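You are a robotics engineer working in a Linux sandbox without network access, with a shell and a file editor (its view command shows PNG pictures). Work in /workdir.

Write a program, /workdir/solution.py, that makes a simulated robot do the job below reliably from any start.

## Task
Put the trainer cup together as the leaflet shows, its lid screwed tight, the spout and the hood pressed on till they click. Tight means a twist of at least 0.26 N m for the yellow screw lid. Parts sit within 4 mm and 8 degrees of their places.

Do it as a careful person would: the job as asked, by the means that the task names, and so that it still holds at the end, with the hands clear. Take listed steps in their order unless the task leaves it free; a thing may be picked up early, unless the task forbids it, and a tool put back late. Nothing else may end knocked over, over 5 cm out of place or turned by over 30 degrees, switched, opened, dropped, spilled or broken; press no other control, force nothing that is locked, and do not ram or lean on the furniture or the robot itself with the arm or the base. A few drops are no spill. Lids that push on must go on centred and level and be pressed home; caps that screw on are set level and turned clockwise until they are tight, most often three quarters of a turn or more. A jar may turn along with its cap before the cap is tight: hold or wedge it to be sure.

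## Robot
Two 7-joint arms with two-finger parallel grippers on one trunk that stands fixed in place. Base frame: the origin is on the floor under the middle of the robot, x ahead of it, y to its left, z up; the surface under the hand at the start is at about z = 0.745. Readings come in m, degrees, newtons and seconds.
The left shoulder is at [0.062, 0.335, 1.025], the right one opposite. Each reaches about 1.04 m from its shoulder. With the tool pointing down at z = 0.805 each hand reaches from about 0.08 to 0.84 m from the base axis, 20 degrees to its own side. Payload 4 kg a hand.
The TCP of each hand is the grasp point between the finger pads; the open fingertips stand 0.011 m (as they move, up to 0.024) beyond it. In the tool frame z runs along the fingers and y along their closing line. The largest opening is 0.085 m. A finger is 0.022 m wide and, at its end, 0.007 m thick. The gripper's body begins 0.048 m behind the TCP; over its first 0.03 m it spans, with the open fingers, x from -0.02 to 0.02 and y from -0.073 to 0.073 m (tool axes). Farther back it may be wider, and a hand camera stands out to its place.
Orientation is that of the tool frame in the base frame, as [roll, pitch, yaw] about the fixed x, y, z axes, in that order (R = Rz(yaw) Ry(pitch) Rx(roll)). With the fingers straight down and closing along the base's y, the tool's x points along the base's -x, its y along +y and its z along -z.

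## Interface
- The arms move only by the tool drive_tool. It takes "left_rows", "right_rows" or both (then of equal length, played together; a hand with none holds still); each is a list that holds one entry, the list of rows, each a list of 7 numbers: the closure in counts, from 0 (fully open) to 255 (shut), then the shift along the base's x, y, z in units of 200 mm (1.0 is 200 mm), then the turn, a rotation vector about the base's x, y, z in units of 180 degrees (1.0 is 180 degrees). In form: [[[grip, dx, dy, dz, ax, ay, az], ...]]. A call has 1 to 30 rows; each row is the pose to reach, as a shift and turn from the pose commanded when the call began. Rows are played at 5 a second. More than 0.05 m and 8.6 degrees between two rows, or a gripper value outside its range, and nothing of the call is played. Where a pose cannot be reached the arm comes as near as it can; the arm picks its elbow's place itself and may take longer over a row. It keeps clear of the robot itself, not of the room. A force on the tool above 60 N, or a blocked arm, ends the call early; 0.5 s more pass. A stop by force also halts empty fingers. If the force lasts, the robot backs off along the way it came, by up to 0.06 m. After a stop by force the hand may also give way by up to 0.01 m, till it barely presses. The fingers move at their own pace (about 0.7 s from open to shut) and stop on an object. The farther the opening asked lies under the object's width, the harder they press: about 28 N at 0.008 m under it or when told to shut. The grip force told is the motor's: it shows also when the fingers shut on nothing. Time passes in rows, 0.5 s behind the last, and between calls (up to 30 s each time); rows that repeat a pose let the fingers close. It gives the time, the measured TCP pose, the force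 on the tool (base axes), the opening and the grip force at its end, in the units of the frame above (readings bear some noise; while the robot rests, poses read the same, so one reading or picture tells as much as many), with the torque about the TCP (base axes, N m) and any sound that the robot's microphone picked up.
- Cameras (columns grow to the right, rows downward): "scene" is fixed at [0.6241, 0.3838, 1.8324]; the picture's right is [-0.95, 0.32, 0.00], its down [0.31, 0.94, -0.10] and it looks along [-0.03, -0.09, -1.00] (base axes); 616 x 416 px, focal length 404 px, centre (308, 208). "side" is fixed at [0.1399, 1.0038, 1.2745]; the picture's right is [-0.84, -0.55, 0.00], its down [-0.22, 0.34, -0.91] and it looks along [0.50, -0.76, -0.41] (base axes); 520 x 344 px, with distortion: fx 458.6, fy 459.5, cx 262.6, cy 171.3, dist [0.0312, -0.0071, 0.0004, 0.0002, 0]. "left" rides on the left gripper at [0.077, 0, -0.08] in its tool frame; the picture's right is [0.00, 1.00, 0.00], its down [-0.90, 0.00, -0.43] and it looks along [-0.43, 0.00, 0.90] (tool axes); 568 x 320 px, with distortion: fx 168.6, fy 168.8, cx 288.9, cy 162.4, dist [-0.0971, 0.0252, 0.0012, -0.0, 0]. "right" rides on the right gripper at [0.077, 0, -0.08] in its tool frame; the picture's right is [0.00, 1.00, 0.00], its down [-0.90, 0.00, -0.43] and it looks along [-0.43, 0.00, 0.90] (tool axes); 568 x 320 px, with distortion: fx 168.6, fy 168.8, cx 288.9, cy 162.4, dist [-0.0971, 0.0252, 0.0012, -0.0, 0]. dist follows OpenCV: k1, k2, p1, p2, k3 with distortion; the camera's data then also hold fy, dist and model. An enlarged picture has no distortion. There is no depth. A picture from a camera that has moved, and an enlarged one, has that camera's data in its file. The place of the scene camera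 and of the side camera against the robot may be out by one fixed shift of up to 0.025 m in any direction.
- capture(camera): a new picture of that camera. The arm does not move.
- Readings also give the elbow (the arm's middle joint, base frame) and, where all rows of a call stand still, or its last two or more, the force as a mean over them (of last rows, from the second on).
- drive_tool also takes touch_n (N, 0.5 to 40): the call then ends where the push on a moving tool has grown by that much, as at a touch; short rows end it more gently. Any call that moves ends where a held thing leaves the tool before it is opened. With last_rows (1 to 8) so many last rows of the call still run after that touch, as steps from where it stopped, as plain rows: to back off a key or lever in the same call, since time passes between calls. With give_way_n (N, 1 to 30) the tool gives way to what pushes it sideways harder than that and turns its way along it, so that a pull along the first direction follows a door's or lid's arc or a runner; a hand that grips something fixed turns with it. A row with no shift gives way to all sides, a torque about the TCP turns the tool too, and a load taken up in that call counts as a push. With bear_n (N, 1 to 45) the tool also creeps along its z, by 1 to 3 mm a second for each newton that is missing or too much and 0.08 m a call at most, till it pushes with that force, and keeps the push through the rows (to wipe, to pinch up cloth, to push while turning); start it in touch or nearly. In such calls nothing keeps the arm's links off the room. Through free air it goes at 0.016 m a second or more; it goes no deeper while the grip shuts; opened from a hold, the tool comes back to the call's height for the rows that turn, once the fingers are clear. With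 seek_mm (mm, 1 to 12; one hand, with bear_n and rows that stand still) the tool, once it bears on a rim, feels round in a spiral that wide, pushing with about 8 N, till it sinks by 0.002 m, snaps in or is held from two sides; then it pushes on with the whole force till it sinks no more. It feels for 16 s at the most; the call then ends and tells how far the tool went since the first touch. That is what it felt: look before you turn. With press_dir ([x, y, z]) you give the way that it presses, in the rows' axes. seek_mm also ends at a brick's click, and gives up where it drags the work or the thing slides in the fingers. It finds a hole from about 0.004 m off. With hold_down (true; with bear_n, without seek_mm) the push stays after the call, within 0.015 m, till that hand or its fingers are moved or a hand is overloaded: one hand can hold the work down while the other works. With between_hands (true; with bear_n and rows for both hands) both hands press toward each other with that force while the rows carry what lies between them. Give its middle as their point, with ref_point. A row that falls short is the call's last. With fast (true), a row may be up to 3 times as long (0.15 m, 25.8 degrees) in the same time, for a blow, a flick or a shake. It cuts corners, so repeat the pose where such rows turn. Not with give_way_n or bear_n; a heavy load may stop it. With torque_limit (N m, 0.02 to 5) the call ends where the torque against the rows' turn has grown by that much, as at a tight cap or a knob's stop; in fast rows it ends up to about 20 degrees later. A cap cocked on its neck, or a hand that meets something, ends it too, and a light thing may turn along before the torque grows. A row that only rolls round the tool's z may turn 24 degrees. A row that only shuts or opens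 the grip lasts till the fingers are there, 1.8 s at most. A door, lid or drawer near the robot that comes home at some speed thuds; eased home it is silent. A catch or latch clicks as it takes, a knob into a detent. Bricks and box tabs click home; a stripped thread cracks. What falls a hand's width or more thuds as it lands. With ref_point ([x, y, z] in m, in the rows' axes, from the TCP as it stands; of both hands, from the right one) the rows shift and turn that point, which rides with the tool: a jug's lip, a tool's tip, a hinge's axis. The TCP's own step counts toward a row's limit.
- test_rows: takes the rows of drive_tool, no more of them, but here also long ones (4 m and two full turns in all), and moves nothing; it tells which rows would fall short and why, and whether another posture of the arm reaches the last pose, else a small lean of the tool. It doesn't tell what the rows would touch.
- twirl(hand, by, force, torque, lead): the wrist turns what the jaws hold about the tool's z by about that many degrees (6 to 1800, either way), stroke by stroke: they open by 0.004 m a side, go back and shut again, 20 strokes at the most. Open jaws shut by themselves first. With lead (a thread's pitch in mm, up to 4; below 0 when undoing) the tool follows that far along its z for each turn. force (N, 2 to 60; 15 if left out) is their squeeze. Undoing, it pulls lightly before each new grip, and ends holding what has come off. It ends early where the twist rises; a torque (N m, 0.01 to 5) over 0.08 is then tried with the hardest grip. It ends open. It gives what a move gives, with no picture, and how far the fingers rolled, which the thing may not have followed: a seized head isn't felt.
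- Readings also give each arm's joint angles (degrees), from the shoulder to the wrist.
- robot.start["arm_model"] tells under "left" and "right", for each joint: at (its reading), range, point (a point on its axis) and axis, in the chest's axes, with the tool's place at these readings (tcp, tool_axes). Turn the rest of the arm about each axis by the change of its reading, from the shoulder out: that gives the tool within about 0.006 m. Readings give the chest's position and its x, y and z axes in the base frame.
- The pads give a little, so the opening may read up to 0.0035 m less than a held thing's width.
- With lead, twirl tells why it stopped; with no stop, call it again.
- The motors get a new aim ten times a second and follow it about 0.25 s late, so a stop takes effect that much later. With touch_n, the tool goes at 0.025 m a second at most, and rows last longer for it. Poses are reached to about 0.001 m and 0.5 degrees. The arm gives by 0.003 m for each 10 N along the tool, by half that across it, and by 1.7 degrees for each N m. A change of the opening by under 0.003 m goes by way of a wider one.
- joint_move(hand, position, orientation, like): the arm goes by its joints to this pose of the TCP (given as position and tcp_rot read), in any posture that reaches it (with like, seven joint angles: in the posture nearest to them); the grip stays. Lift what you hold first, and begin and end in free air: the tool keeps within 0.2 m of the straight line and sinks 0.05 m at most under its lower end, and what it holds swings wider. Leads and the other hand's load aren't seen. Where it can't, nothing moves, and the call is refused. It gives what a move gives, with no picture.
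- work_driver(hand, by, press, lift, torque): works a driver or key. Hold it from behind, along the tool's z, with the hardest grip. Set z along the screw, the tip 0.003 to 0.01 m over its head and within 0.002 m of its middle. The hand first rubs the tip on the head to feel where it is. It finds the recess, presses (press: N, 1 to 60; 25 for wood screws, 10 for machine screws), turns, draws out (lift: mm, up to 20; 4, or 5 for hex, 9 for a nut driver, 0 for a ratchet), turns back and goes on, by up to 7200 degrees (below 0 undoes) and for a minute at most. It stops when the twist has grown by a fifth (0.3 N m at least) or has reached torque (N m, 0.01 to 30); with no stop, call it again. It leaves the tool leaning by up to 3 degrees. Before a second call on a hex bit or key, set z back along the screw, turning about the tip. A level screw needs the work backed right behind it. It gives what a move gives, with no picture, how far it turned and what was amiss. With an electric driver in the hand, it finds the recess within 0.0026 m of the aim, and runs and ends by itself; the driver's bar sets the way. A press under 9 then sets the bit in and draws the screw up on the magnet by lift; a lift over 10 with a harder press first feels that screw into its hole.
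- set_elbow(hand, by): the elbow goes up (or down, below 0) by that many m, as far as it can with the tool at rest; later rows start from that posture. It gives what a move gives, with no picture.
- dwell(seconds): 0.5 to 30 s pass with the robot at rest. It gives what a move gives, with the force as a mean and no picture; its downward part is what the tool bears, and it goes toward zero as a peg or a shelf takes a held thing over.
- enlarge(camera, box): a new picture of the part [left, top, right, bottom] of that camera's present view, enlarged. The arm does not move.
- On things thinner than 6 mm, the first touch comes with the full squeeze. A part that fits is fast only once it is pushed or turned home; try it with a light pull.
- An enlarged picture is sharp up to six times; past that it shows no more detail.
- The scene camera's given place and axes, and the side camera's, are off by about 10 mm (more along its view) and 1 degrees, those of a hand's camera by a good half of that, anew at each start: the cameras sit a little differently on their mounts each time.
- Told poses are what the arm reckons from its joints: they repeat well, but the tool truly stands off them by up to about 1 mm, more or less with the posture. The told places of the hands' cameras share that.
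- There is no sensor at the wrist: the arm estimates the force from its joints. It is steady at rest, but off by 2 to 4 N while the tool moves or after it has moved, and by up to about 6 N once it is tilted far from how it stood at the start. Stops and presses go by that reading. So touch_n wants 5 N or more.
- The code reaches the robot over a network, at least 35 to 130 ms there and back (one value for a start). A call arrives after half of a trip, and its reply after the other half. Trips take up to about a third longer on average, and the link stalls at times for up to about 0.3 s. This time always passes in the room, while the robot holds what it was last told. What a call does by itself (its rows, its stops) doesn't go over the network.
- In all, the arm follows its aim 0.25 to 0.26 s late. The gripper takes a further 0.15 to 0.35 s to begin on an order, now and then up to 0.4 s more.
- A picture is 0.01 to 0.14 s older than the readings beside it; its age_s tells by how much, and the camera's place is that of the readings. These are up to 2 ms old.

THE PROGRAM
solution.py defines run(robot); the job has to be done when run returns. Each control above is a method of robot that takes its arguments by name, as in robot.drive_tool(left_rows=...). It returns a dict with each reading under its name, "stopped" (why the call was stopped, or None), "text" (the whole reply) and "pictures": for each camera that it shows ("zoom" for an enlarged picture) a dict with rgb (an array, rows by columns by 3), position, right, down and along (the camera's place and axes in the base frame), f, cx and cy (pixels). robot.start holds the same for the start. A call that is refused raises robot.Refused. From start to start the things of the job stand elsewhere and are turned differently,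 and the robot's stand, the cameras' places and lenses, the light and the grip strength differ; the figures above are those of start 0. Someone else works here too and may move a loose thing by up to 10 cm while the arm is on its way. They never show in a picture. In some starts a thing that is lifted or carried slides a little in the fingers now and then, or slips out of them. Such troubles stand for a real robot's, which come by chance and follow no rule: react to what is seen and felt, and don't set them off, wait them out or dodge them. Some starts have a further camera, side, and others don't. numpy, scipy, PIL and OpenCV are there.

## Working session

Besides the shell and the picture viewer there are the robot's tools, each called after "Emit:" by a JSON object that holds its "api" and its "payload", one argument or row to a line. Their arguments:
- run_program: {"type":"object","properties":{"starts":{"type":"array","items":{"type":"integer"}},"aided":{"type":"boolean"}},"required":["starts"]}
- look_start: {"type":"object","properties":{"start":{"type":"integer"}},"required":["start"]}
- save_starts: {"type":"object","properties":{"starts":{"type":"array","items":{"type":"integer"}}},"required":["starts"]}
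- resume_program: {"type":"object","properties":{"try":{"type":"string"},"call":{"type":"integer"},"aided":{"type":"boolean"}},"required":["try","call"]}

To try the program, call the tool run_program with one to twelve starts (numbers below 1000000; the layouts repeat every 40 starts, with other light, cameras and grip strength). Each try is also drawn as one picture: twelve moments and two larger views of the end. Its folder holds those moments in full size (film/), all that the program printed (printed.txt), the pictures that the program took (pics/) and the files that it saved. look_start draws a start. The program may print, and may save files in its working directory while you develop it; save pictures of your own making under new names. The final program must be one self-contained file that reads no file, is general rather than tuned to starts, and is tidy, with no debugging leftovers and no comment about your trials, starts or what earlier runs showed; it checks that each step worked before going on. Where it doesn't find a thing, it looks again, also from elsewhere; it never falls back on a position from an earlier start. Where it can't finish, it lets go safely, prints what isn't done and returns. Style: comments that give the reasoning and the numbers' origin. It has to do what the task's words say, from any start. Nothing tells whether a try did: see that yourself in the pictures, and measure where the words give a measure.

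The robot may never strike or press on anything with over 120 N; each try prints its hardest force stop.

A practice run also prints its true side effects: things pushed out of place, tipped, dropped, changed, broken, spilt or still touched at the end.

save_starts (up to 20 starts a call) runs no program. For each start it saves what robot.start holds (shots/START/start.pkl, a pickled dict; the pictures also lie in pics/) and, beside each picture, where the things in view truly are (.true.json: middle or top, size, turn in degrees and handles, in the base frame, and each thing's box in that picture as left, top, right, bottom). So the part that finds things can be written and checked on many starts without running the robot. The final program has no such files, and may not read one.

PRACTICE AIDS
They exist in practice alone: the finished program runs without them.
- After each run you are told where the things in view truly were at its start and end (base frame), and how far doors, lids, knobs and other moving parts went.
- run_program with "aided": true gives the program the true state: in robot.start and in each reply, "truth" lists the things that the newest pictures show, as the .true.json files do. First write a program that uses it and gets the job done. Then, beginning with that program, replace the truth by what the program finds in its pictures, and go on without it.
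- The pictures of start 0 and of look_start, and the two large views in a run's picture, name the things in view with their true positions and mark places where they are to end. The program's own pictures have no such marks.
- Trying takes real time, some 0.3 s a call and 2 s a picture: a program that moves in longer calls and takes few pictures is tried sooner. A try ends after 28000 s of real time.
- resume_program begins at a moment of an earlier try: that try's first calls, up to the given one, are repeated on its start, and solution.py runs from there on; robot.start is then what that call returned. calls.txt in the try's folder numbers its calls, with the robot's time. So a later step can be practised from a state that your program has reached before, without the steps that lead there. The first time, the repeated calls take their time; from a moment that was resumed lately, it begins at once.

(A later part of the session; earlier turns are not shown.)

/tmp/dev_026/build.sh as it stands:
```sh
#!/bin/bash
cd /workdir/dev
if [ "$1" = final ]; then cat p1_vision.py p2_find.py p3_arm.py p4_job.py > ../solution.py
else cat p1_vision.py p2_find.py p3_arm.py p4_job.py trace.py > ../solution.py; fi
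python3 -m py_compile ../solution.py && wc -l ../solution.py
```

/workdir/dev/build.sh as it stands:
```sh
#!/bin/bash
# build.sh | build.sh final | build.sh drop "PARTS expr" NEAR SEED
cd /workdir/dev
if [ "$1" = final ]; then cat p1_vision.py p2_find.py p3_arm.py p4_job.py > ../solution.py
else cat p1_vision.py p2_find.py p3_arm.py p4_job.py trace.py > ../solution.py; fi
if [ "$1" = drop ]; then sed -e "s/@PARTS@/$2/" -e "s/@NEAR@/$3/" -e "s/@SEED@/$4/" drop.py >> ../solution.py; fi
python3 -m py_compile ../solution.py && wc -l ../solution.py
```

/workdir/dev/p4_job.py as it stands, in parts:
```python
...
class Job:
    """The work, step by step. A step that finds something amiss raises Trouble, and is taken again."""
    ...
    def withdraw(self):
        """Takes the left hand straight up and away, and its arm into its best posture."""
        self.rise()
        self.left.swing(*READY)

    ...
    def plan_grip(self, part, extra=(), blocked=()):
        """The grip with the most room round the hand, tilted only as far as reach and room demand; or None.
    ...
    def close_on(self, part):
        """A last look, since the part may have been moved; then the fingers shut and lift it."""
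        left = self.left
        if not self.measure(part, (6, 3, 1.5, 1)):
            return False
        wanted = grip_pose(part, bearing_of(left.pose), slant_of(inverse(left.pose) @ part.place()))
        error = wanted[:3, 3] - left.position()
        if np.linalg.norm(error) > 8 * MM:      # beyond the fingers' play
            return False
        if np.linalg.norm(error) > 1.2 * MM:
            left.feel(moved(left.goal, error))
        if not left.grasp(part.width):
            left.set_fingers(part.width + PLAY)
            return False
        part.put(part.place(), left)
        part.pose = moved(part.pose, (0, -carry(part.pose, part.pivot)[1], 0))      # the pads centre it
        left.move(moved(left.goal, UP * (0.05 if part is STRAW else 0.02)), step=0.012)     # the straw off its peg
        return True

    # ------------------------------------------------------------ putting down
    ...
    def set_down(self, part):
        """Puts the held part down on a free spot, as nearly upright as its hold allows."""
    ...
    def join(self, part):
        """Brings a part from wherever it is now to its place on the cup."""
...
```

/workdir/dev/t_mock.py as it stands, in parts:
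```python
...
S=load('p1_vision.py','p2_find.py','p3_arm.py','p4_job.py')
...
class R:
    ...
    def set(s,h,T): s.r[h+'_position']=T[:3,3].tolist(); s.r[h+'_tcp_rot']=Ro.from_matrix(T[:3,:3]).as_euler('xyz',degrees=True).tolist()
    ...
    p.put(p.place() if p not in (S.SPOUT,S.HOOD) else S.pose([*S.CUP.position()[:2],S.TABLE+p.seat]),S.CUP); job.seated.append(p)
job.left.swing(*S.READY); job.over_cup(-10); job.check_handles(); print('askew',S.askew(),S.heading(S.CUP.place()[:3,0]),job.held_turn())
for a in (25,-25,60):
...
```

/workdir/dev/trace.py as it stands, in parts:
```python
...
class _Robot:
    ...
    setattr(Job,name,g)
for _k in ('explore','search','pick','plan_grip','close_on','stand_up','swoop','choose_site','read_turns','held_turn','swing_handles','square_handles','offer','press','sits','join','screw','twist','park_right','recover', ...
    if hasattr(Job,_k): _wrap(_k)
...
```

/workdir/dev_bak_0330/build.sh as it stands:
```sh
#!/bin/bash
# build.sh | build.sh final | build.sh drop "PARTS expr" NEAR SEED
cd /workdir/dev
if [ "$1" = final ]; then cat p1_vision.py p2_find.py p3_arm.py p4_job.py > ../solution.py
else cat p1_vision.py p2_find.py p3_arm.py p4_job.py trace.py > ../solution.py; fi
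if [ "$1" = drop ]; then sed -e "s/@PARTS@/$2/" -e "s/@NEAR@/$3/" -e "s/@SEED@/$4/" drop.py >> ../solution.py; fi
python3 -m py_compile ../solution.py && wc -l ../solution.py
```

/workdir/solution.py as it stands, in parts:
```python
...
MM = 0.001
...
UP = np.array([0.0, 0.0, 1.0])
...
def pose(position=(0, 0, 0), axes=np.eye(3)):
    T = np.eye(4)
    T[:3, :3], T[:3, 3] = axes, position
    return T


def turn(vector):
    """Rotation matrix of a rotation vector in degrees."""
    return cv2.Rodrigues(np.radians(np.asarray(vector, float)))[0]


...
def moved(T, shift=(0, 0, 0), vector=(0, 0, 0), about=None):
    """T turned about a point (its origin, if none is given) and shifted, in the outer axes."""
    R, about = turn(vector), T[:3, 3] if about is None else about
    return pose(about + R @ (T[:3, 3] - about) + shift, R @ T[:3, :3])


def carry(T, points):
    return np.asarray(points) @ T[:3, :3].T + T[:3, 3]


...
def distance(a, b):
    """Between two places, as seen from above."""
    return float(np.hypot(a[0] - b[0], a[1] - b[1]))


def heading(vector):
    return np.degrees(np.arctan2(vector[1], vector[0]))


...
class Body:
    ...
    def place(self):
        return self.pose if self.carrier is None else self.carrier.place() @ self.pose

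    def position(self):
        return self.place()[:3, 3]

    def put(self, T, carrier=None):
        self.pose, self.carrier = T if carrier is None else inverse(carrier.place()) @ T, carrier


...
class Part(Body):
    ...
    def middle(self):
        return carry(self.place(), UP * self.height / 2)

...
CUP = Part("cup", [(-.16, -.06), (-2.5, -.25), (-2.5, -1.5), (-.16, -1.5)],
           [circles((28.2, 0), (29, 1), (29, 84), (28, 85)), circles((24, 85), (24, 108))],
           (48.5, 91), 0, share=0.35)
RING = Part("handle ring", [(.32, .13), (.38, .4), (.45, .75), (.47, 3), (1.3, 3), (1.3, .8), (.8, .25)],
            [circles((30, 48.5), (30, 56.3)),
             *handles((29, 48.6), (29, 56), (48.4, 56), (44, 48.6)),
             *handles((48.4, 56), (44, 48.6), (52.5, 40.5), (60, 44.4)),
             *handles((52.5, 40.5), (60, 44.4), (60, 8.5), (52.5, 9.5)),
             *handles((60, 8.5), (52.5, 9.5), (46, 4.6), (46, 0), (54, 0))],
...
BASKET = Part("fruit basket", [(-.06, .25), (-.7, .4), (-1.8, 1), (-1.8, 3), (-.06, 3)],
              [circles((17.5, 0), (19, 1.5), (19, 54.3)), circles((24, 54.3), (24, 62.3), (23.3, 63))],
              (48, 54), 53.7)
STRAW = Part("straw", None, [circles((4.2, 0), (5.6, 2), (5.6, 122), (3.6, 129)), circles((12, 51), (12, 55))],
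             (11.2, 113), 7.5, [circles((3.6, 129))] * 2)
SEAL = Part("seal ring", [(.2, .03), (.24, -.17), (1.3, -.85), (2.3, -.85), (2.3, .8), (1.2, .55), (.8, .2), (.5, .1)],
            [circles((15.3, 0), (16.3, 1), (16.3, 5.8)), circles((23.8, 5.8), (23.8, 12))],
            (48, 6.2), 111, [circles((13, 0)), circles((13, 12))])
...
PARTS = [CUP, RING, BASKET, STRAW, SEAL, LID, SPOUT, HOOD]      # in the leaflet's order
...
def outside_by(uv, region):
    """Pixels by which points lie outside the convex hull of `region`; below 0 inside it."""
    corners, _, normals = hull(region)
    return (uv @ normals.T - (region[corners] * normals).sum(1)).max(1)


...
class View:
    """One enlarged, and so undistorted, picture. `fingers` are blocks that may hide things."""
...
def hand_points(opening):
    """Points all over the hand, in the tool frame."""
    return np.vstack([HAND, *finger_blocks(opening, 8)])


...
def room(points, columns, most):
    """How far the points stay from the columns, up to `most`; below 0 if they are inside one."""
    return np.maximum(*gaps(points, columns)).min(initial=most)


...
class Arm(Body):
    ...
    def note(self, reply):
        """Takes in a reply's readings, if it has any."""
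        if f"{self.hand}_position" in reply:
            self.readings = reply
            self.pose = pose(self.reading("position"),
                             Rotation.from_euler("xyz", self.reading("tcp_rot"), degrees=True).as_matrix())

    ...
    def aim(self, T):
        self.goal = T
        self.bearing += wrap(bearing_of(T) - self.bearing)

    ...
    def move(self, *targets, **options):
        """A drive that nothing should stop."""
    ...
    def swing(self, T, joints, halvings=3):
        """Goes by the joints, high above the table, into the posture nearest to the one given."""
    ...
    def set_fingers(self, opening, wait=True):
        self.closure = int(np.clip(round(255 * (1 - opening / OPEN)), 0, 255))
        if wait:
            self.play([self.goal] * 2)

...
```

```bash
cd /workdir && awk '$1+0>=350 && $1+0<=402' runs/050_start165/trace.txt | grep -v "cam \[" | cut -c1-230; grep -c REFUSED runs/04[4-9]_*/trace.txt runs/050_*/trace.txt | grep -v ":0"
```

```text
 350.0 #162      . joint l 0  [ 480.2  400.1 1039.8] o85.3 g0 F [1.3 0.  0.4] q [-10  17   0  88   0  76   0]   
 350.0 #162    > park_right
 350.0 #162    > plan_side_grip straw
 350.0 #162    < plan_side_grip [ 0. 18. 89.] b-90 t60
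 350.0 #162    > turn_over straw [ 0. 18. 89.] b-90 t60
 350.0 #162     > swoop [413. 243. 849.] b-134 t34 [447. 280. 774.] b-134 t34
 351.2 #163      . drive l 3  [ 479.6  400.  1060.6] o24.8 g0 F [-0.3  0.2  0. ] q [-10  16   0  85   0  79   0]   
 352.0 #164      . drive l 1  [ 479.6  400.  1060.1] o24.8 g0 F [0.2 1.3 0. ] q [-10  16   0  85   0  79   0]   
 357.8 #165      . joint l 0  [ 413.4  243.2 1040.2] o24.8 g0 F [-0.7  0.4  1.2] q [ -78  -19 -100  111   17   56  101]   
 360.4 #166      . drive l 10  [413.  243.  848.6] o24.8 g0 F [-1.4  1.3  0.6] q [-101  -40 -123  128    2   20  101]   
 360.4 #167     FIT 37 st0.79
 360.4 #167           straw [507.  345.  762.2] lean 94.1 err[-2.4 -1.7  2.6] tilt 94.1/95 
 361.5 #168     . drive l 2  [422.8 254.8 824.2] o24.8 g0 F [-0.5 -0.6  1.2] q [-107  -43 -127  129    1   14  102]   
 365.1 #169     . drive l 15 {'touch_n': 6} [445.4 279.9 774.5] o24.8 g0 F [ 1.5 -0.5  0.1] q [-118  -50 -134  130    1    3  102]   
 366.6 #170     . drive l 2  [445.4 279.8 774.5] o10.5 g39 F [ 0.7 -0.8 -0.7] q [-118  -50 -134  130    1    3  102]   
 366.6 #170     > set_down straw
 366.6 #170      > choose_spot straw
 366.6 #170      < choose_spot [467. 440. 834.] b-100 t60
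 366.6 #170      > swoop [467. 440. 858.] b-100 t60 [467. 440. 834.] b-100 t60
 370.5 #171       . drive l 3  [446.  279.3 794.2] o10.1 g39 F [ 1.8  2.4 -0.3] q [-117  -47 -132  129    2    6  103]   
 372.2 #172       . drive l 6  [ 445.8  280.1 1040.1] o10.1 g39 F [-0.1  0.5  0. ] q [ -89  -18 -104  110   17   52  107]   
 372.2 #172       REFUSED joint_move it found no way there; nothing moved
 372.2 #172       REFUSED joint_move it found no way there; nothing moved
 374.2 #173       . joint l 0  [ 450.9  320.2 1040.5] o10.1 g39 F [ 0.  -0.2  0.3] q [-102   -9  -98  109   -4   52  125]   
 374.2 #173       REFUSED joint_move it found no way there; nothing moved
 374.2 #173       REFUSED joint_move it found no way there; nothing moved
 374.2 #173      !  swoop Refused('it found no way there; nothing moved')
 374.2 #173     !  set_down Refused('it found no way there; nothing moved')
 374.2 #173    !  turn_over Refused('it found no way there; nothing moved')
 374.2 #173   !  stand_up Refused('it found no way there; nothing moved')
 374.2 #173  !  join Refused('it found no way there; nothing moved')
 374.2 #173  > recover
 374.2 #173   > withdraw
 375.6 #174    . drive l 3  [ 451.3  320.2 1060.4] o10.1 g38 F [-1.2  0.2 -0.1] q [-98  -7 -96 106  -2  56 123]   
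 376.4 #175    . drive l 1  [ 451.2  320.2 1060.1] o10.1 g38 F [-0.7 -0.1 -0.3] q [-98  -7 -96 106  -2  56 123]   
 376.4 #175    REFUSED joint_move it found no way there; nothing moved
 376.4 #175    REFUSED joint_move it found no way there; nothing moved
 376.4 #175    REFUSED joint_move it found no way there; nothing moved
 377.8 #176    . joint l 0  [ 454.5  331.1 1057.7] o10.1 g39 F [-0.6  1.   2.2] q [-99  -8 -92 106  -7  54 113]   
 380.3 #177    . joint l 0  [ 458.2  339.9 1054.9] o10.1 g39 F [0.  0.6 1.3] q [-70   6 -75 106  11  54  79]   
 382.3 #178    . joint l 0  [ 465.7  360.  1050.3] o10.1 g38 F [-0.4 -0.7  0. ] q [-49   8 -47 102   3  58  56]   
 386.0 #179    . joint l 0  [ 480.4  399.9 1039.8] o10.1 g38 F [ 0.1 -0.7  1.7] q [-9 17  0 88  0 76  0]   
 386.0 #179   > park_right
 386.0 #179   > set_down straw
 386.0 #179    > choose_spot straw
 386.0 #179    < choose_spot [467. 440. 834.] b-100 t60
 386.0 #179    > swoop [467. 440. 858.] b-100 t60 [467. 440. 834.] b-100 t60
 389.9 #180     . drive l 3  [ 479.9  399.8 1059.9] o10.1 g39 F [ 1.4  0.7 -0.2] q [-9 16  0 85  0 79  0]   
 390.7 #181     . drive l 1  [ 479.9  399.9 1059.8] o10.1 g39 F [0.6 1.2 0.3] q [-9 16  0 85  0 79  0]   
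 398.6 #182     . joint l 0  [ 467.4  440.3 1040.4] o10.1 g39 F [0.6 0.9 1.1] q [-64  58 -59  67  -8 102 110]   
 400.5 #183     . drive l 10  [466.9 440.7 892.9] o0.0 g31 F [ 3.6  1.4 -0.4] q [-64  70 -54  73   0  89 119]  stopped in row 7 (left hand): the held thing left the tool; the commanded pose is now the  ['heard: thud']
 400.5 #183    !  swoop Trouble('the left hand was stopped in row 7 (left hand): the held thing left the tool; the commanded pose is now the measured one')
 400.5 #183   !  set_down Trouble('the left hand was stopped in row 7 (left hand): the held thing left the tool; the commanded pose is now the measured one')
 400.5 #183  !  recover Trouble('the left hand was stopped in row 7 (left hand): the held thing left the tool; the commanded pose is now the measured one')
 400.5 #183  > recover
 400.5 #183   > withdraw
 401.7 #184    . drive l 3  [467.2 441.  915.1] o0.0 g32 F [1.3 2.8 2.8] q [-64  68 -55  73  -1  91 118]   
runs/044_start143/trace.txt:1
runs/044_start145/trace.txt:1
runs/044_start150/trace.txt:1
runs/045_start157/trace.txt:1
runs/046_start170/trace.txt:1
runs/050_start165/trace.txt:7
```

```bash
cd /workdir && ls dev; cat dev/drop.py; grep -l "resum" dev/*.py; sed -n '300,312p' runs/050_start165/calls.txt
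```

```text
__pycache__
a.png
b.png
build.sh
col.py
dims.py
drop.py
ev.sh
exp.py
exp_kin.py
exp_lid.py
exp_swing.py
force_ring.py
kin.py
lib0.py
old_p1.py
old_p2.py
old_p4.py
old_vision.py
p1_vision.py
p2_find.py
p3_arm.py
p4_job.py
rect.png
rect.py
sum.sh
t_bear.py
t_bench.py
t_bright.py
t_bright2.py
t_cal.py
t_cast.py
t_col.py
t_edge.py
t_find.py
t_gate.py
t_hold.py
t_joint.py
t_lid.py
t_loose.py
t_margin.py
t_mock.py
t_ring.py
t_shape.py
t_slide.py
t_straw.py
t_straw2.py
t_straw3.py
t_straw4.py
t_turns.py
t_wood.py
tab.py
tools.py
trace.py
v_blue_trainer_cup_side.png
v_blue_trainer_cup_under.png
v_green_fruit_basket_side.png
v_green_fruit_basket_under.png
v_orange_handle_ring_side.png
v_orange_handle_ring_under.png
v_pink_seal_ring_side.png
v_pink_seal_ring_under.png
v_purple_hood_side.png
v_purple_hood_under.png
v_teal_spout_side.png
v_teal_spout_under.png
v_white_inner_straw_side.png
v_white_inner_straw_under.png
v_yellow_screw_lid_side.png
v_yellow_screw_lid_under.png


# ================================================================ DEV ONLY: forced drops, to practise the recovery
_START=int(_os.getcwd().split('start')[-1]); _rng=np.random.default_rng(_START+@SEED@)
_PENDING=set(@PARTS@); _NEAR=@NEAR@
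_travel0=Arm.travel; _play0=Arm.play
def _travel1(s,*a,**k):
    p=s.load()
    if p and p.name in _PENDING: _PENDING.discard(p.name); _S['armed']=p
    return _travel0(s,*a,**k)
def _play1(s,poses,**o):
    p=_S.pop('armed',None)
    if p:
        d=np.array([distance(T[:3,3],poses[-1][:3,3]) for T in poses])
        if _rng.random()<_NEAR: k=int(np.argmax(d<_rng.uniform(.0,.06)))-2
        else: k=int(_rng.integers(0,len(poses)-2))
        _S['drop']=[max(k,0),p,s.width]
    return _play0(s,poses,**o)
Arm.travel=_travel1; Arm.play=_play1
_get0=_Robot.__getattr__
def _get1(s,k):
    f=_get0(s,k)
    def g(**kw):
        if k=='drive_tool' and _S.get('drop'):
            rows=kw['left_rows'][0]; n,p,w=_S['drop']
            if n>=len(rows): _S['drop'][0]-=len(rows); return f(**kw)
            _S['drop']=None; shut=rows[0][0]; wide=int(255*(1-(w+.006)/OPEN))
            r=f(left_rows=[[[wide if i>=n else shut,*row[1:]] for i,row in enumerate(rows[:n+3])]])
            r=f(left_rows=[[[wide,0,0,0,0,0,0]]*5+[[shut,0,0,0,0,0,0]]*2])
            _log('FORCED DROP',p.name,np.array(r['left_position'])*1000); r['stopped']='stopped (forced drop of %s)'%p.name
            return r
        return f(**kw)
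    return g
_Robot.__getattr__=_get1
300 673.6 s drive_tool
301 675.0 s drive_tool
302 676.9 s joint_move
303 679.5 s drive_tool
304 679.5 s enlarge
305 679.6 s enlarge
306 679.7 s enlarge
307 684.0 s drive_tool
308 684.1 s enlarge
309 684.3 s enlarge
310 687.5 s drive_tool
311 687.5 s enlarge
312 687.6 s enlarge
```

```bash
cd /workdir && cp -r dev dev_bak_0505 && python3 - <<'E'
p='dev/p4_job.py'; s=open(p).read()
def rep(a,b):
    global s
    assert s.count(a)==1,(s.count(a),a)
    s=s.replace(a,b)
rep('''        part.put(part.place(), left)
        part.pose = moved(part.pose, (0, -carry(part.pose, part.pivot)[1], 0))      # the pads centre it
        left.move(moved(left.goal, UP * (0.05 if part is STRAW else 0.02)), step=0.012)     # the straw off its peg
        return True
''','''        self.take(part)
        part.pose = moved(part.pose, (0, -carry(part.pose, part.pivot)[1], 0))      # the pads centre it
        left.move(moved(left.goal, UP * (0.05 if part is STRAW else 0.02)), step=0.012)     # the straw off its peg
        return True

    def take(self, part):
        """The gripped part goes with the hand. From under a handle it is drawn out, lest it tip the cup as it rises."""
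        left, beside = self.left, part.carrier is None and RING in self.seated and part is not CUP
        part.put(part.place(), left)
        ring, load = (carry(p.place(), p.points)[:, :2] for p in (RING, part))
        if not beside or outside_by(ring, load).min() > 4 * MM:
            return
        hand, columns = carry(left.pose, hand_points(left.width)), self.columns()

        def merit(way):     # room for the part at the end and for the hand all along, by a short way
            free = min(room(hand + way * share, columns, 0.005) for share in (0.25, 0.5, 0.75, 1))
            return min(outside_by(ring, load + way[:2]).min(), 0.01) + 2 * free - 0.05 * np.linalg.norm(way)
        outward = heading(part.middle() - CUP.position())
        way = max((turn(UP * (outward + aside)) @ (length * MM, 0, 0)
                   for aside, length in product(range(-60, 61, 15), range(10, 61, 10))), key=merit)
        raised = moved(left.goal, UP * 3 * MM)      # off the table; a handle ends 36 mm above it
        left.move(raised, moved(raised, way), step=0.008, rest=1)
''')
rep('''            part.put(part.place(), left)
            return self.set_down(part)''','''            self.take(part)
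            return self.set_down(part)''')
open(p,'w').write(s)
E
sed -i "s/'close_on','stand_up'/'close_on','take','stand_up'/" dev/trace.py
cat > dev/t_take.py <<'E'
exec(open('/workdir/dev/t_mock.py').read().split('job.left.swing(*S.READY)')[0])
for p in (S.SEAL,S.LID,S.SPOUT,S.HOOD): p.carrier=None; p.known=False; job.seated.remove(p)
job.left.swing(*S.READY); C=S.CUP.position()
for p in (S.SEAL,S.LID,S.SPOUT,S.HOOD):
  for rad in (p.radius+.031,.075,.095):
    out=[]
    for ang in range(-10,350,20):
        p.put(S.pose(C+S.turn(S.UP*ang)@(rad,0,0))); p.known=True
        if p is not S.SEAL and S.room(S.carry(p.place(),p.points[p.points[:,2]>.036]),job.columns(without=p),1)<-.002: continue
        g=job.plan_grip(p)
        if g is None: out.append('%d:none'%ang); continue
        r.set('left',g); job.left.note(r.rep()); job.left.aim(g); job.left.width=p.width; job.left.set_fingers(p.width); r.path=[]
        gap=lambda: S.outside_by(S.carry(S.RING.place(),S.RING.points)[:,:2],S.carry(p.place(),p.points)[:,:2]).min()*1000
        g0=gap(); job.take(p)
        if r.path: out.append('%d:%.0f>%.0f h%.0f d%.0f'%(ang,g0,gap(),1000*min(S.room(S.carry(T,S.hand_points(o)),job.columns(),1) for T,o in r.path),1000*S.distance(r.path[-1][0][:3,3],g[:3,3])))
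    print(p.name,round(rad*1000),out)
  p.carrier=None; p.known=False
E
time python3 dev/t_take.py
cat > dev/resume_seal.py <<'E'

# ---- DEV: resume 050_start165 at call 323 with its state
def run(robot):
    F=[f for f in _pk.load(open('/workdir/runs/050_start165/views.pkl','rb')) if f['n']<=323]
    import glob
    S0=_pk.load(open(sorted(glob.glob('/workdir/shots/*/start.pkl'))[0],'rb'))
    r=_Robot(robot); pics={h:r._r.capture(camera=h)['pictures'][h] for h in ('left','right')}
    r.start={**S0,**robot.start,'pictures':pics}
    job=Job(r); side=lambda f: f['zoom']['position'][2]<.96 and f['zoom']['along'][1]>.6
    for arm,f in ((job.left,[f for f in F if not side(f)][-1]),(job.right,[f for f in F if side(f)][-1])): arm.camera.pose,arm.camera.cast=f['mount'],f['cast']
    job.views=[View(f['zoom'],job.left.camera,f['fingers']) for f in F[:8]]
    for p in PARTS: p.put(F[-1]['parts'][p.name]); p.known=True
    SEAL.put(pose((.3199,.2112,.7469)))
    for p in (RING,BASKET,STRAW): p.put(p.place(),CUP); job.seated.append(p)
    job.site=CUP.position(); job.faced=True; job.left.bearing=10
    try: job.join(SEAL); print('joined')
    except Exception: print(_tb.format_exc()[-600:])
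    job.withdraw()
E
dev/build.sh; cat dev/resume_seal.py >> solution.py; python3 -m py_compile solution.py
```

```text
seal ring 55 ['-10:-19>12 h3 d40', '10:-22>11 h4 d40', '30:-8>10 h-2 d30', '50:1>17 h3 d60', '70:1>11 h2 d10', '90:1>40 h1 d40', '110:0>25 h-2 d30', '130:none', '150:none', '170:none', '190:none', '210:none', '230:none', '250:1>11 h3 d10', '270:2>10 h12 d10', '290:2>11 h14 d10', '310:2>11 h10 d10', '330:-1>17 h3 d20']
seal ring 75 ['-10:-7>11 h14 d20', '10:-9>10 h6 d20', '30:3>10 h16 d10', '130:none', '150:none', '170:none', '190:none', '210:none']
seal ring 95 ['150:none', '170:none', '190:none', '210:none']
screw lid 60 ['50:1>11 h7 d10', '70:1>10 h12 d10', '90:1>10 h5 d10', '110:none', '130:none', '230:1>11 h2 d10', '250:1>10 h2 d10', '270:2>10 h12 d10', '290:2>11 h12 d10', '310:2>11 h13 d10', '330:-4>14 h6 d20']
screw lid 75 ['30:-3>11 h12 d20', '130:none', '150:none', '210:none']
screw lid 95 ['130:none', '150:none', '170:none', '190:none']
spout 45 ['30:none', '50:1>27 h-1 d60', '70:1>38 h3 d50', '90:1>57 h-3 d60', '110:none', '130:none', '150:none', '210:none', '230:none', '250:1>56 h-2 d60', '270:2>61 h-2 d60', '290:2>58 h-2 d60', '310:2>14 h1 d20', '330:none']
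spout 75 ['-10:2>11 h4 d10', '10:0>50 h-5 d50', '150:none', '170:none', '190:none', '210:none']
spout 95 ['150:none']
hood 58 ['50:1>11 h5 d10', '70:1>10 h12 d10', '90:1>10 h8 d10', '110:0>13 h1 d20', '130:none', '230:1>21 h1 d30', '250:1>11 h3 d10', '270:2>10 h11 d10', '290:2>11 h12 d10', '310:2>11 h11 d10']
hood 75 ['30:-1>13 h13 d20', '130:none', '150:none', '210:none']
hood 95 ['150:none', '170:none', '190:none', '210:none']
1952 ../solution.py
real	0m25.512s
user	0m24.242s
sys	0m0.209s
```

```bash
cd /workdir && python3 - <<'E'
p='dev/p4_job.py'; s=open(p).read()
a=s.index('        def merit(way):'); b=s.index('        raised = moved(left.goal, UP * 3 * MM)')
s=s[:a]+'''        choices, outward = [], heading(part.middle() - CUP.position())
        for aside in range(-60, 61, 15):
            free = 0.005
            for length in np.arange(5, 61, 5) * MM:     # room for the hand all along, and for the part at the end
                way = turn(UP * (outward + aside)) @ (length, 0, 0)
                free = room(hand + way, columns, free)
                choices.append((2 * free + min(outside_by(ring, load + way[:2]).min(), 0.01) - 0.05 * length, way))
        way = max(choices, key=lambda choice: choice[0])[1]
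'''+s[b:]
s=s.replace("self.columns()\n\n        choices, outward","self.columns()\n        choices, outward")
open(p,'w').write(s)
E
python3 dev/t_take.py | sed "s/'[0-9]*:none',* *//g"; dev/build.sh; cat dev/resume_seal.py >> solution.py; python3 -m py_compile solution.py
```

```text
seal ring 55 ['-10:-19>12 h3 d40', '10:-22>11 h4 d40', '30:-8>10 h-2 d30', '50:1>5 h3 d5', '70:1>5 h4 d5', '90:1>10 h1 d10', '110:0>14 h-2 d15', '250:1>10 h3 d10', '270:2>10 h12 d10', '290:2>11 h14 d10', '310:2>11 h10 d10', '330:-1>12 h3 d15']
seal ring 75 ['-10:-7>11 h14 d20', '10:-9>10 h6 d20', '30:3>10 h16 d10', ]
seal ring 95 []
screw lid 60 ['50:1>11 h7 d10', '70:1>10 h12 d10', '90:1>10 h5 d10', '230:1>11 h2 d10', '250:1>10 h2 d10', '270:2>10 h12 d10', '290:2>11 h12 d10', '310:2>11 h13 d10', '330:-4>11 h6 d15']
screw lid 75 ['30:-3>11 h12 d15', ]
screw lid 95 []
spout 45 ['50:1>11 h-1 d10', '70:1>10 h3 d10', '90:1>12 h-3 d15', '250:1>10 h-2 d10', '270:2>10 h-2 d10', '290:2>11 h-2 d10', '310:2>11 h1 d10', ]
spout 75 ['-10:2>11 h4 d10', '10:0>10 h-5 d10', ]
spout 95 []
hood 58 ['50:1>11 h5 d10', '70:1>10 h12 d10', '90:1>10 h8 d10', '110:0>10 h1 d10', '230:1>10 h1 d15', '250:1>11 h3 d10', '270:2>10 h11 d10', '290:2>11 h12 d10', '310:2>11 h11 d10']
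hood 75 ['30:-1>11 h13 d15', ]
hood 95 []
1953 ../solution.py
```

Emit:
{"api": "resume_program", "payload": {
  "try": "050_start165",
  "call": 323,
  "aided": true
}}

```text
start 165: the program ran to its end; ended at 846 s after 71 calls; force stops 0; side effects: trainer seal on the floor; picture: runs/051_start165/film.png
truly, at the start (base frame, m): blue trainer cup middle [0.563, 0.352, 0.799], turned -139.0 degrees; orange handle ring middle [0.438, 0.329, 0.773], turned -23.0 degrees; green fruit basket middle [0.597, 0.697, 0.78], turned 118.0 degrees; white inner straw middle [0.563, 0.583, 0.813], turned 84.0 degrees; pink seal ring middle [0.415, 0.215, 0.751], turned 131.0 degrees; yellow screw lid middle [0.591, 0.024, 0.767], turned 56.0 degrees; teal spout middle [0.552, 0.224, 0.767], turned 71.0 degrees; purple hood middle [0.705, 0.107, 0.768], turned 69.0 degrees; cream tray middle [0.523, 0.633, 0.764], turned -96.0 degrees; trainer cup leaflet middle [0.797, 0.372, 0.878], turned -91.0 degrees; white tray middle [0.561, 0.165, 0.751], turned -90.0 degrees
truly, at the end (base frame, m): blue trainer cup middle [0.276, 0.239, 0.799], turned 3.0 degrees; orange handle ring middle [0.274, 0.239, 0.809], turned 1.0 degrees; green fruit basket middle [0.276, 0.239, 0.83], turned 84.0 degrees; white inner straw middle [0.545, 0.522, 0.761], turned 15.0 degrees; pink seal ring middle [0.646, -0.986, 0.024], turned -74.0 degrees; yellow screw lid middle [0.591, 0.024, 0.767], turned 56.0 degrees; teal spout middle [0.552, 0.224, 0.767], turned 71.0 degrees; purple hood middle [0.705, 0.107, 0.768], turned 69.0 degrees; trainer cup leaflet middle [0.797, 0.372, 0.878], turned -91.0 degrees; cream tray middle [0.523, 0.633, 0.764], turned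 -96.0 degrees; white tray middle [0.561, 0.165, 0.751], turned -90.0 degrees
 "solution.py", line 1361, in set_down
    self.swoop(moved(T, UP * 0.024), T)
    ~~~~~~~~~~^^^^^^^^^^^^^^^^^^^^^^^^^
  File "solution.py", line 1939, in g
    r=f(s,*a,**k)
  File "solution.py", line 1063, in swoop
    left.swing(left.overhead(T), left.posture(left.overhead(T), swivel))
    ~~~~~~~~~~^^^^^^^^^^^^^^^^^^^^^^^^^^^^^^^^^^^^^^^^^^^^^^^^^^^^^^^^^^
  File "solution.py", line 794, in swing
    raise Trouble(f"the {self.hand} arm was {reply['stopped']}")
<run_path>.Trouble: the left arm was stopped (left hand): the held thing left the tool; the commanded pose is now the measured one
```

```bash
cd /workdir; grep -v "cam \[" runs/051_start165/trace.txt | cut -c1-200 | head -150
```

```text
   0.0 #0    > join seal ring
   0.0 #0     > pick seal ring
   0.0 #0      > stand_up seal ring
   0.0 #0       > plan_grip seal ring
   0.0 #0       < plan_grip [321. 209. 776.] b-66 t10
   0.0 #0      > plan_grip seal ring
   0.0 #0      < plan_grip [321. 209. 776.] b-66 t10
 714.2 #1      . drive l 15  [320.6 209.1 866.3] o61.9 g0 F [ 0.9 -1.   0.1] q [ 15  21 -19 123  16  47  19]   
 714.2 #2      locate cup 0.00 [274.7 237.9 745. ] lean 0 err[-1.3 -1.1  0. ] tilt 0.0/0 yaw 3.7/3.0 
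 714.2 #2      locate seal ring 0.00 [319.9 211.2 746.9] lean 0 err[-137.1 -205.8    1.9] tilt 0.0/180 
 714.2 #2      locate spout 0.98 [555.1 224.2 746.1] lean 0 err[ 3.1  0.2 -2.9] tilt 0.0/0 
 714.2 #3      FIT 1 ri0.00
 714.2 #3            seal ring [319.9 211.2 747. ] lean 0.0 err[-137.1 -205.8    2. ] tilt 0.0/180 
 714.2 #3      > stand_up seal ring
 714.2 #3       > search seal ring
 714.2 #3        > park_right
 718.8 #4        . drive l 18  [ 376.3  225.2 1044. ] o85.3 g0 F [0.2 1.3 1.8] q [  8   0 -14 107   5  66 -39]   
 722.2 #7        . drive l 13  [ 333.9  177.7 1043.9] o85.3 g0 F [ 0.   0.4 -0.5] q [ 12  -3 -14 111  -4  65  21]   
 722.2 #9        locate seal ring 0.75 [453.3 401.2 771.6] lean 113 err[ -2.6 -10.4  18.2] tilt 113.1/180 [0.457, 0.417, 0.751]
 722.2 #9        > examine seal ring [454.4 406.6 769.2]
 727.2 #10        . drive l 11  [448.8 187.3 973.8] o85.3 g0 F [ 0.   1.5 -0.1] q [ 15  14  -9 105   7  54 -27]   
 730.2 #12        . drive l 12  [568.6 407.4 974.1] o85.3 g0 F [ 0.5 -0.5  0.4] q [-12  26  -3  87   0  59   9]   
 733.3 #14        . drive l 12  [448.7 627.2 973.9] o85.3 g0 F [-1.1 -0.2 -0.9] q [-41  24   0  90  -6  60  44]   
 736.2 #16        . drive l 11  [318.5 437.3 973.5] o85.3 g0 F [0.9 0.7 1. ] q [-32  -4  -5 125  -5  52  30]   
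 736.2 #17        locate seal ring 0.76 [456.8 414.8 759.3] lean 179 err[-0.3 -2.3  2.3] tilt 179.1/180 [0.457, 0.417, 0.751]
 736.2 #17       > withdraw
 739.9 #18        . drive l 3  [318.8 437.4 993.9] o85.3 g0 F [ 0.  -0.1  1.8] q [-32  -5  -5 122  -5  56  30]   
 740.9 #19        . drive l 2  [ 318.4  437.2 1040.5] o85.3 g0 F [ 0.  -0.6  0.1] q [-32  -8  -5 116  -5  66  29]   
 743.1 #20        . joint l 0  [ 480.7  399.6 1040.1] o85.3 g0 F [-1.2 -0.4  1.3] q [-10  17  -1  87   0  76   0]   
 743.1 #20      > park_right
 743.1 #20      > plan_side_grip seal ring
 743.1 #20      < plan_side_grip [ -3.   7. -12.] b-70 t135
 743.1 #20      > turn_over seal ring [ -3.   7. -12.] b-70 t135
 743.1 #20       > swoop [436. 347. 836.] b-108 t44 [455. 407. 772.] b-108 t44
 744.6 #21        . drive l 3  [ 480.1  399.9 1060.1] o61.1 g0 F [-0.2  1.8  0.1] q [-10  16  -1  85   0  79   0]   
 745.3 #22        . drive l 1  [ 480.   399.9 1059.6] o61.1 g0 F [-0.9  1.1 -0.4] q [-10  16  -1  85   0  79   0]   
 749.9 #23        . joint l 0  [ 435.9  347.5 1039.7] o61.1 g0 F [ 1.6 -0.4 -0.8] q [ 76  20  59 110  31  64  74]   
 752.5 #24        . drive l 10  [435.9 347.4 836.4] o61.1 g0 F [ 0.9 -0.3 -1.6] q [ 64  47  48 124  23  30  63]   
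 752.5 #25       FIT 2 ri0.88
 752.5 #25             seal ring [455.4 413.5 759.3] lean 179.1 err[-1.7 -3.6  2.3] tilt 179.1/180 
 753.6 #26       . drive l 2  [440.1 366.5 814.1] o61.1 g0 F [0.6 0.2 0. ] q [ 61  51  47 124  23  25  62]   
 757.0 #27       . drive l 14 {'touch_n': 6} [451.2 406.6 771.9] o61.1 g0 F [ 1.8 -1.2  0.3] q [ 54  58  47 125  24  14  61]   
 758.9 #28       . drive l 2  [451.5 406.1 772.3] o44.7 g24 F [ 0.  -1.6  1.9] q [ 54  58  47 125  24  14  61]   
 758.9 #28       > take seal ring
 758.9 #28       > set_down seal ring
 758.9 #28        > choose_spot seal ring
 758.9 #28        < choose_spot [466. 442. 771.] b-100 t60
 758.9 #28        > swoop [466. 442. 795.] b-100 t60 [466. 442. 771.] b-100 t60
 762.6 #29         . drive l 3  [451.7 406.4 779.4] o37.6 g0 F [ 0.9  1.5 -1.7] q [ 54  57  47 125  25  15  61]  stopped in row 3 (left hand): the held thing left the tool; the commanded pose is now t
 764.3 #30         . drive l 6  [ 450.6  406.5 1040.2] o37.6 g0 F [ 2.   0.6 -1.4] q [ 68  18  59 112  34  58  78]   
 771.0 #31         . joint l 0  [ 466.3  442.8 1039.7] o37.6 g0 F [0.3 0.8 1.2] q [-64  59 -60  66  -7 102 110]   
 774.0 #32         . drive l 12  [465.3 441.9 795.2] o37.6 g0 F [0.5 0.9 1.8] q [-62  78 -50  72   5  84 124]   
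 776.3 #33        . drive l 8 {'touch_n': 6} [465.8 442.4 772.2] o37.6 g0 F [0.6 1.4 2. ] q [-62  81 -50  71   6  83 125]  stopped in row 8 (left hand): the force on the tool changed by as much as was
 777.9 #34        . drive l 2  [465.8 442.4 772.2] o61.5 g0 F [1.5 1.7 0.7] q [-62  81 -50  71   6  83 125]   
 779.2 #35        . drive l 4  [473.9 485.3 797.4] o61.5 g0 F [0.3 0.3 2.8] q [-62  80 -50  62   6  92 125]   
 779.2 #35        > withdraw
 780.4 #36         . drive l 3  [473.1 485.1 817.3] o61.5 g0 F [ 0.7  1.1 -0.7] q [-62  78 -50  63   5  92 124]   
 782.1 #37         . drive l 5  [ 473.   484.9 1040.6] o61.5 g0 F [-0.9  1.   0.8] q [-63  61 -56  57  -7 109 112]   
 788.5 #38         . joint l 0  [ 480.3  400.  1040.1] o61.5 g0 F [ 1.3 -0.9 -1. ] q [-11  17  -2  87   0  76  -1]   
 788.5 #38      > search seal ring
 788.5 #38       > park_right
 790.9 #39       . drive l 7  [ 521.2  441.7 1044.2] o85.3 g0 F [ 1.2  0.5 -0.3] q [-13  17   0  86   0  68  -1]   
 794.2 #42       . drive l 13  [ 479.8  394.  1043.7] o85.3 g0 F [-0.6  0.   0.4] q [-22  14 -11  92  -4  70  58]   
 794.2 #44       locate seal ring 0.88 [452.6 415.9 759.9] lean 173 err[-1.8 -2.7  3. ] tilt 172.7/180 [0.455, 0.419, 0.751]
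 794.2 #44       > examine seal ring [453.2 416.3 754. ]
 799.4 #45        . drive l 13  [447.6 197.1 974. ] o85.3 g0 F [ 0.5 -0.1  1.2] q [ 33  13  15 107  -1  53 -18]   
 802.4 #47        . drive l 12  [567.5 417.7 974. ] o85.3 g0 F [ 0.1  0.1 -0.1] q [  1  26  18  88 -12  60  20]   
 805.5 #49        . drive l 12  [447.7 636.8 974.1] o85.3 g0 F [ 0.3 -1.4  0. ] q [-27  25  22  90 -17  62  54]   
 808.4 #51        . drive l 11  [317.6 447.4 973.5] o85.3 g0 F [0.2 1.1 0.3] q [-12  -4  16 125  -4  51  30]   
 808.4 #52        locate seal ring 0.80 [454.9 416.7 759. ] lean 179 err[-0.1 -2.3  2. ] tilt 179.3/180 [0.455, 0.419, 0.751]
 808.4 #52       > withdraw
 811.9 #53        . drive l 3  [317.7 447.3 993.9] o85.3 g0 F [ 1.1 -0.8  0.5] q [-12  -6  16 123  -3  56  29]   
 812.9 #54        . drive l 2  [ 318.1  447.2 1041.2] o85.3 g0 F [ 0.1 -0.1  0.3] q [-12  -8  15 116  -2  65  27]   
 814.9 #55        . joint l 0  [ 480.2  400.3 1039.3] o85.3 g0 F [ 0.2 -1.   1.6] q [-6 17  5 88 -1 76  1]   
 814.9 #55      > park_right
 814.9 #55      > plan_side_grip seal ring
 814.9 #55      < plan_side_grip [  3.   7. -12.] b-110 t135
 814.9 #55      > turn_over seal ring [  3.   7. -12.] b-110 t135
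 814.9 #55       > swoop [481. 351. 836.] b-68 t44 [458. 410. 771.] b-68 t44
 816.3 #56        . drive l 3  [ 480.1  400.  1060. ] o61.1 g0 F [-0.1  0.2 -0.4] q [-6 16  5 85 -1 79  1]   
 817.1 #57        . drive l 1  [ 480.2  400.  1060. ] o61.1 g0 F [ 1.1 -0.4  1. ] q [-6 16  5 85 -1 79  1]   
 820.8 #58        . joint l 0  [ 480.9  351.3 1040.2] o61.1 g0 F [ 0.8 -0.5 -0.2] q [39 37 36 77 18 94 60]   
 823.4 #59        . drive l 10  [481.6 351.6 835.7] o61.1 g0 F [ 1.   0.4 -1.9] q [37 53 31 89 12 70 49]   
 823.4 #60       FIT 3 ri0.84
 823.4 #60             seal ring [455.6 415.5 759. ] lean 179.3 err[ 0.6 -3.6  2. ] tilt 179.3/180 
 824.5 #61       . drive l 2  [471.9 368.9 813.4] o61.1 g0 F [ 1.  -1.3 -0.6] q [37 55 32 92 12 64 50]   
 827.9 #62       . drive l 14 {'touch_n': 6} [456.3 407.7 770.7] o61.1 g0 F [ 1.5  0.1 -0.1] q [34 58 31 98 13 55 49]   
 829.9 #63       . drive l 2  [456.4 407.6 771. ] o46.4 g39 F [ 0.2 -0.2 -0.3] q [34 58 31 98 13 55 49]   
 829.9 #63       > take seal ring
 829.9 #63       > set_down seal ring
 829.9 #63        > choose_spot seal ring
 829.9 #63        < choose_spot [465. 441. 771.] b-100 t60
 829.9 #63        > swoop [465. 441. 795.] b-100 t60 [465. 441. 771.] b-100 t60
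 833.4 #64         . drive l 3  [456.6 407.6 791.2] o46.4 g37 F [ 0.3  1.1 -1.2] q [34 56 32 98 14 57 49]   
 835.3 #65         . drive l 6  [ 456.3  407.4 1040.2] o46.0 g38 F [-0.1  0.7 -1. ] q [38 33 38 86 21 87 62]   
 838.8 #66         . joint l 0  [495.9 379.2 992.8] o35.3 g0 F [1.2 0.  0.4] q [-10  20 -15  93  17  67  86]  stopped (left hand): the held thing left the tool; the commanded pose is now the measured 
 838.8 #66        !  swoop Trouble('the left arm was stopped (left hand): the held thing left the tool; the commanded pose is now the measured one')
 838.8 #66       !  set_down Trouble('the left arm was stopped (left hand): the held thing left the tool; the commanded pose is now the measured one')
 838.8 #66      !  turn_over Trouble('the left arm was stopped (left hand): the held thing left the tool; the commanded pose is now the measured one')
 838.8 #66     !  stand_up Trouble('the left arm was stopped (left hand): the held thing left the tool; the commanded pose is now the measured one')
 838.8 #66    !  pick Trouble('the left arm was stopped (left hand): the held thing left the tool; the commanded pose is now the measured one')
 838.8 #66   !  join Trouble('the left arm was stopped (left hand): the held thing left the tool; the commanded pose is now the measured one')
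 838.8 #66   > withdraw
 840.3 #67    . drive l 2  [ 495.8  378.8 1012.5] o37.2 g0 F [-0.2  1.7 -0.2] q [-10  20 -16  91  17  71  87]   ['heard: thud']
 841.0 #68    . drive l 1  [ 495.7  379.1 1040.4] o37.2 g0 F [ 0.4  0.3 -0.1] q [-10  18 -16  87  16  75  88]   ['heard: thud, thud']
 846.2 #69    . joint l 0  [ 479.9  400.2 1039.8] o37.2 g0 F [0.6 0.8 0.8] q [-7 17  3 88 -1 76  0]   
```

```bash
cd /workdir && dev/build.sh final && awk 'length>120 {print FILENAME": "FNR}' solution.py; grep -n -i -E "truth|pickle|open\(|trace|\.json|debug" solution.py | head -20; wc solution.py; python3 -c "import ast;ast.parse(open('solution.py').read())"; cat dev/build.sh
```

```text
1863 ../solution.py
 1863 12616 97537 solution.py
#!/bin/bash
# build.sh | build.sh final | build.sh drop "PARTS expr" NEAR SEED
cd /workdir/dev
if [ "$1" = final ]; then cat p1_vision.py p2_find.py p3_arm.py p4_job.py > ../solution.py
else cat p1_vision.py p2_find.py p3_arm.py p4_job.py trace.py > ../solution.py; fi
if [ "$1" = drop ]; then sed -e "s/@PARTS@/$2/" -e "s/@NEAR@/$3/" -e "s/@SEED@/$4/" drop.py >> ../solution.py; fi
python3 -m py_compile ../solution.py && wc -l ../solution.py
```

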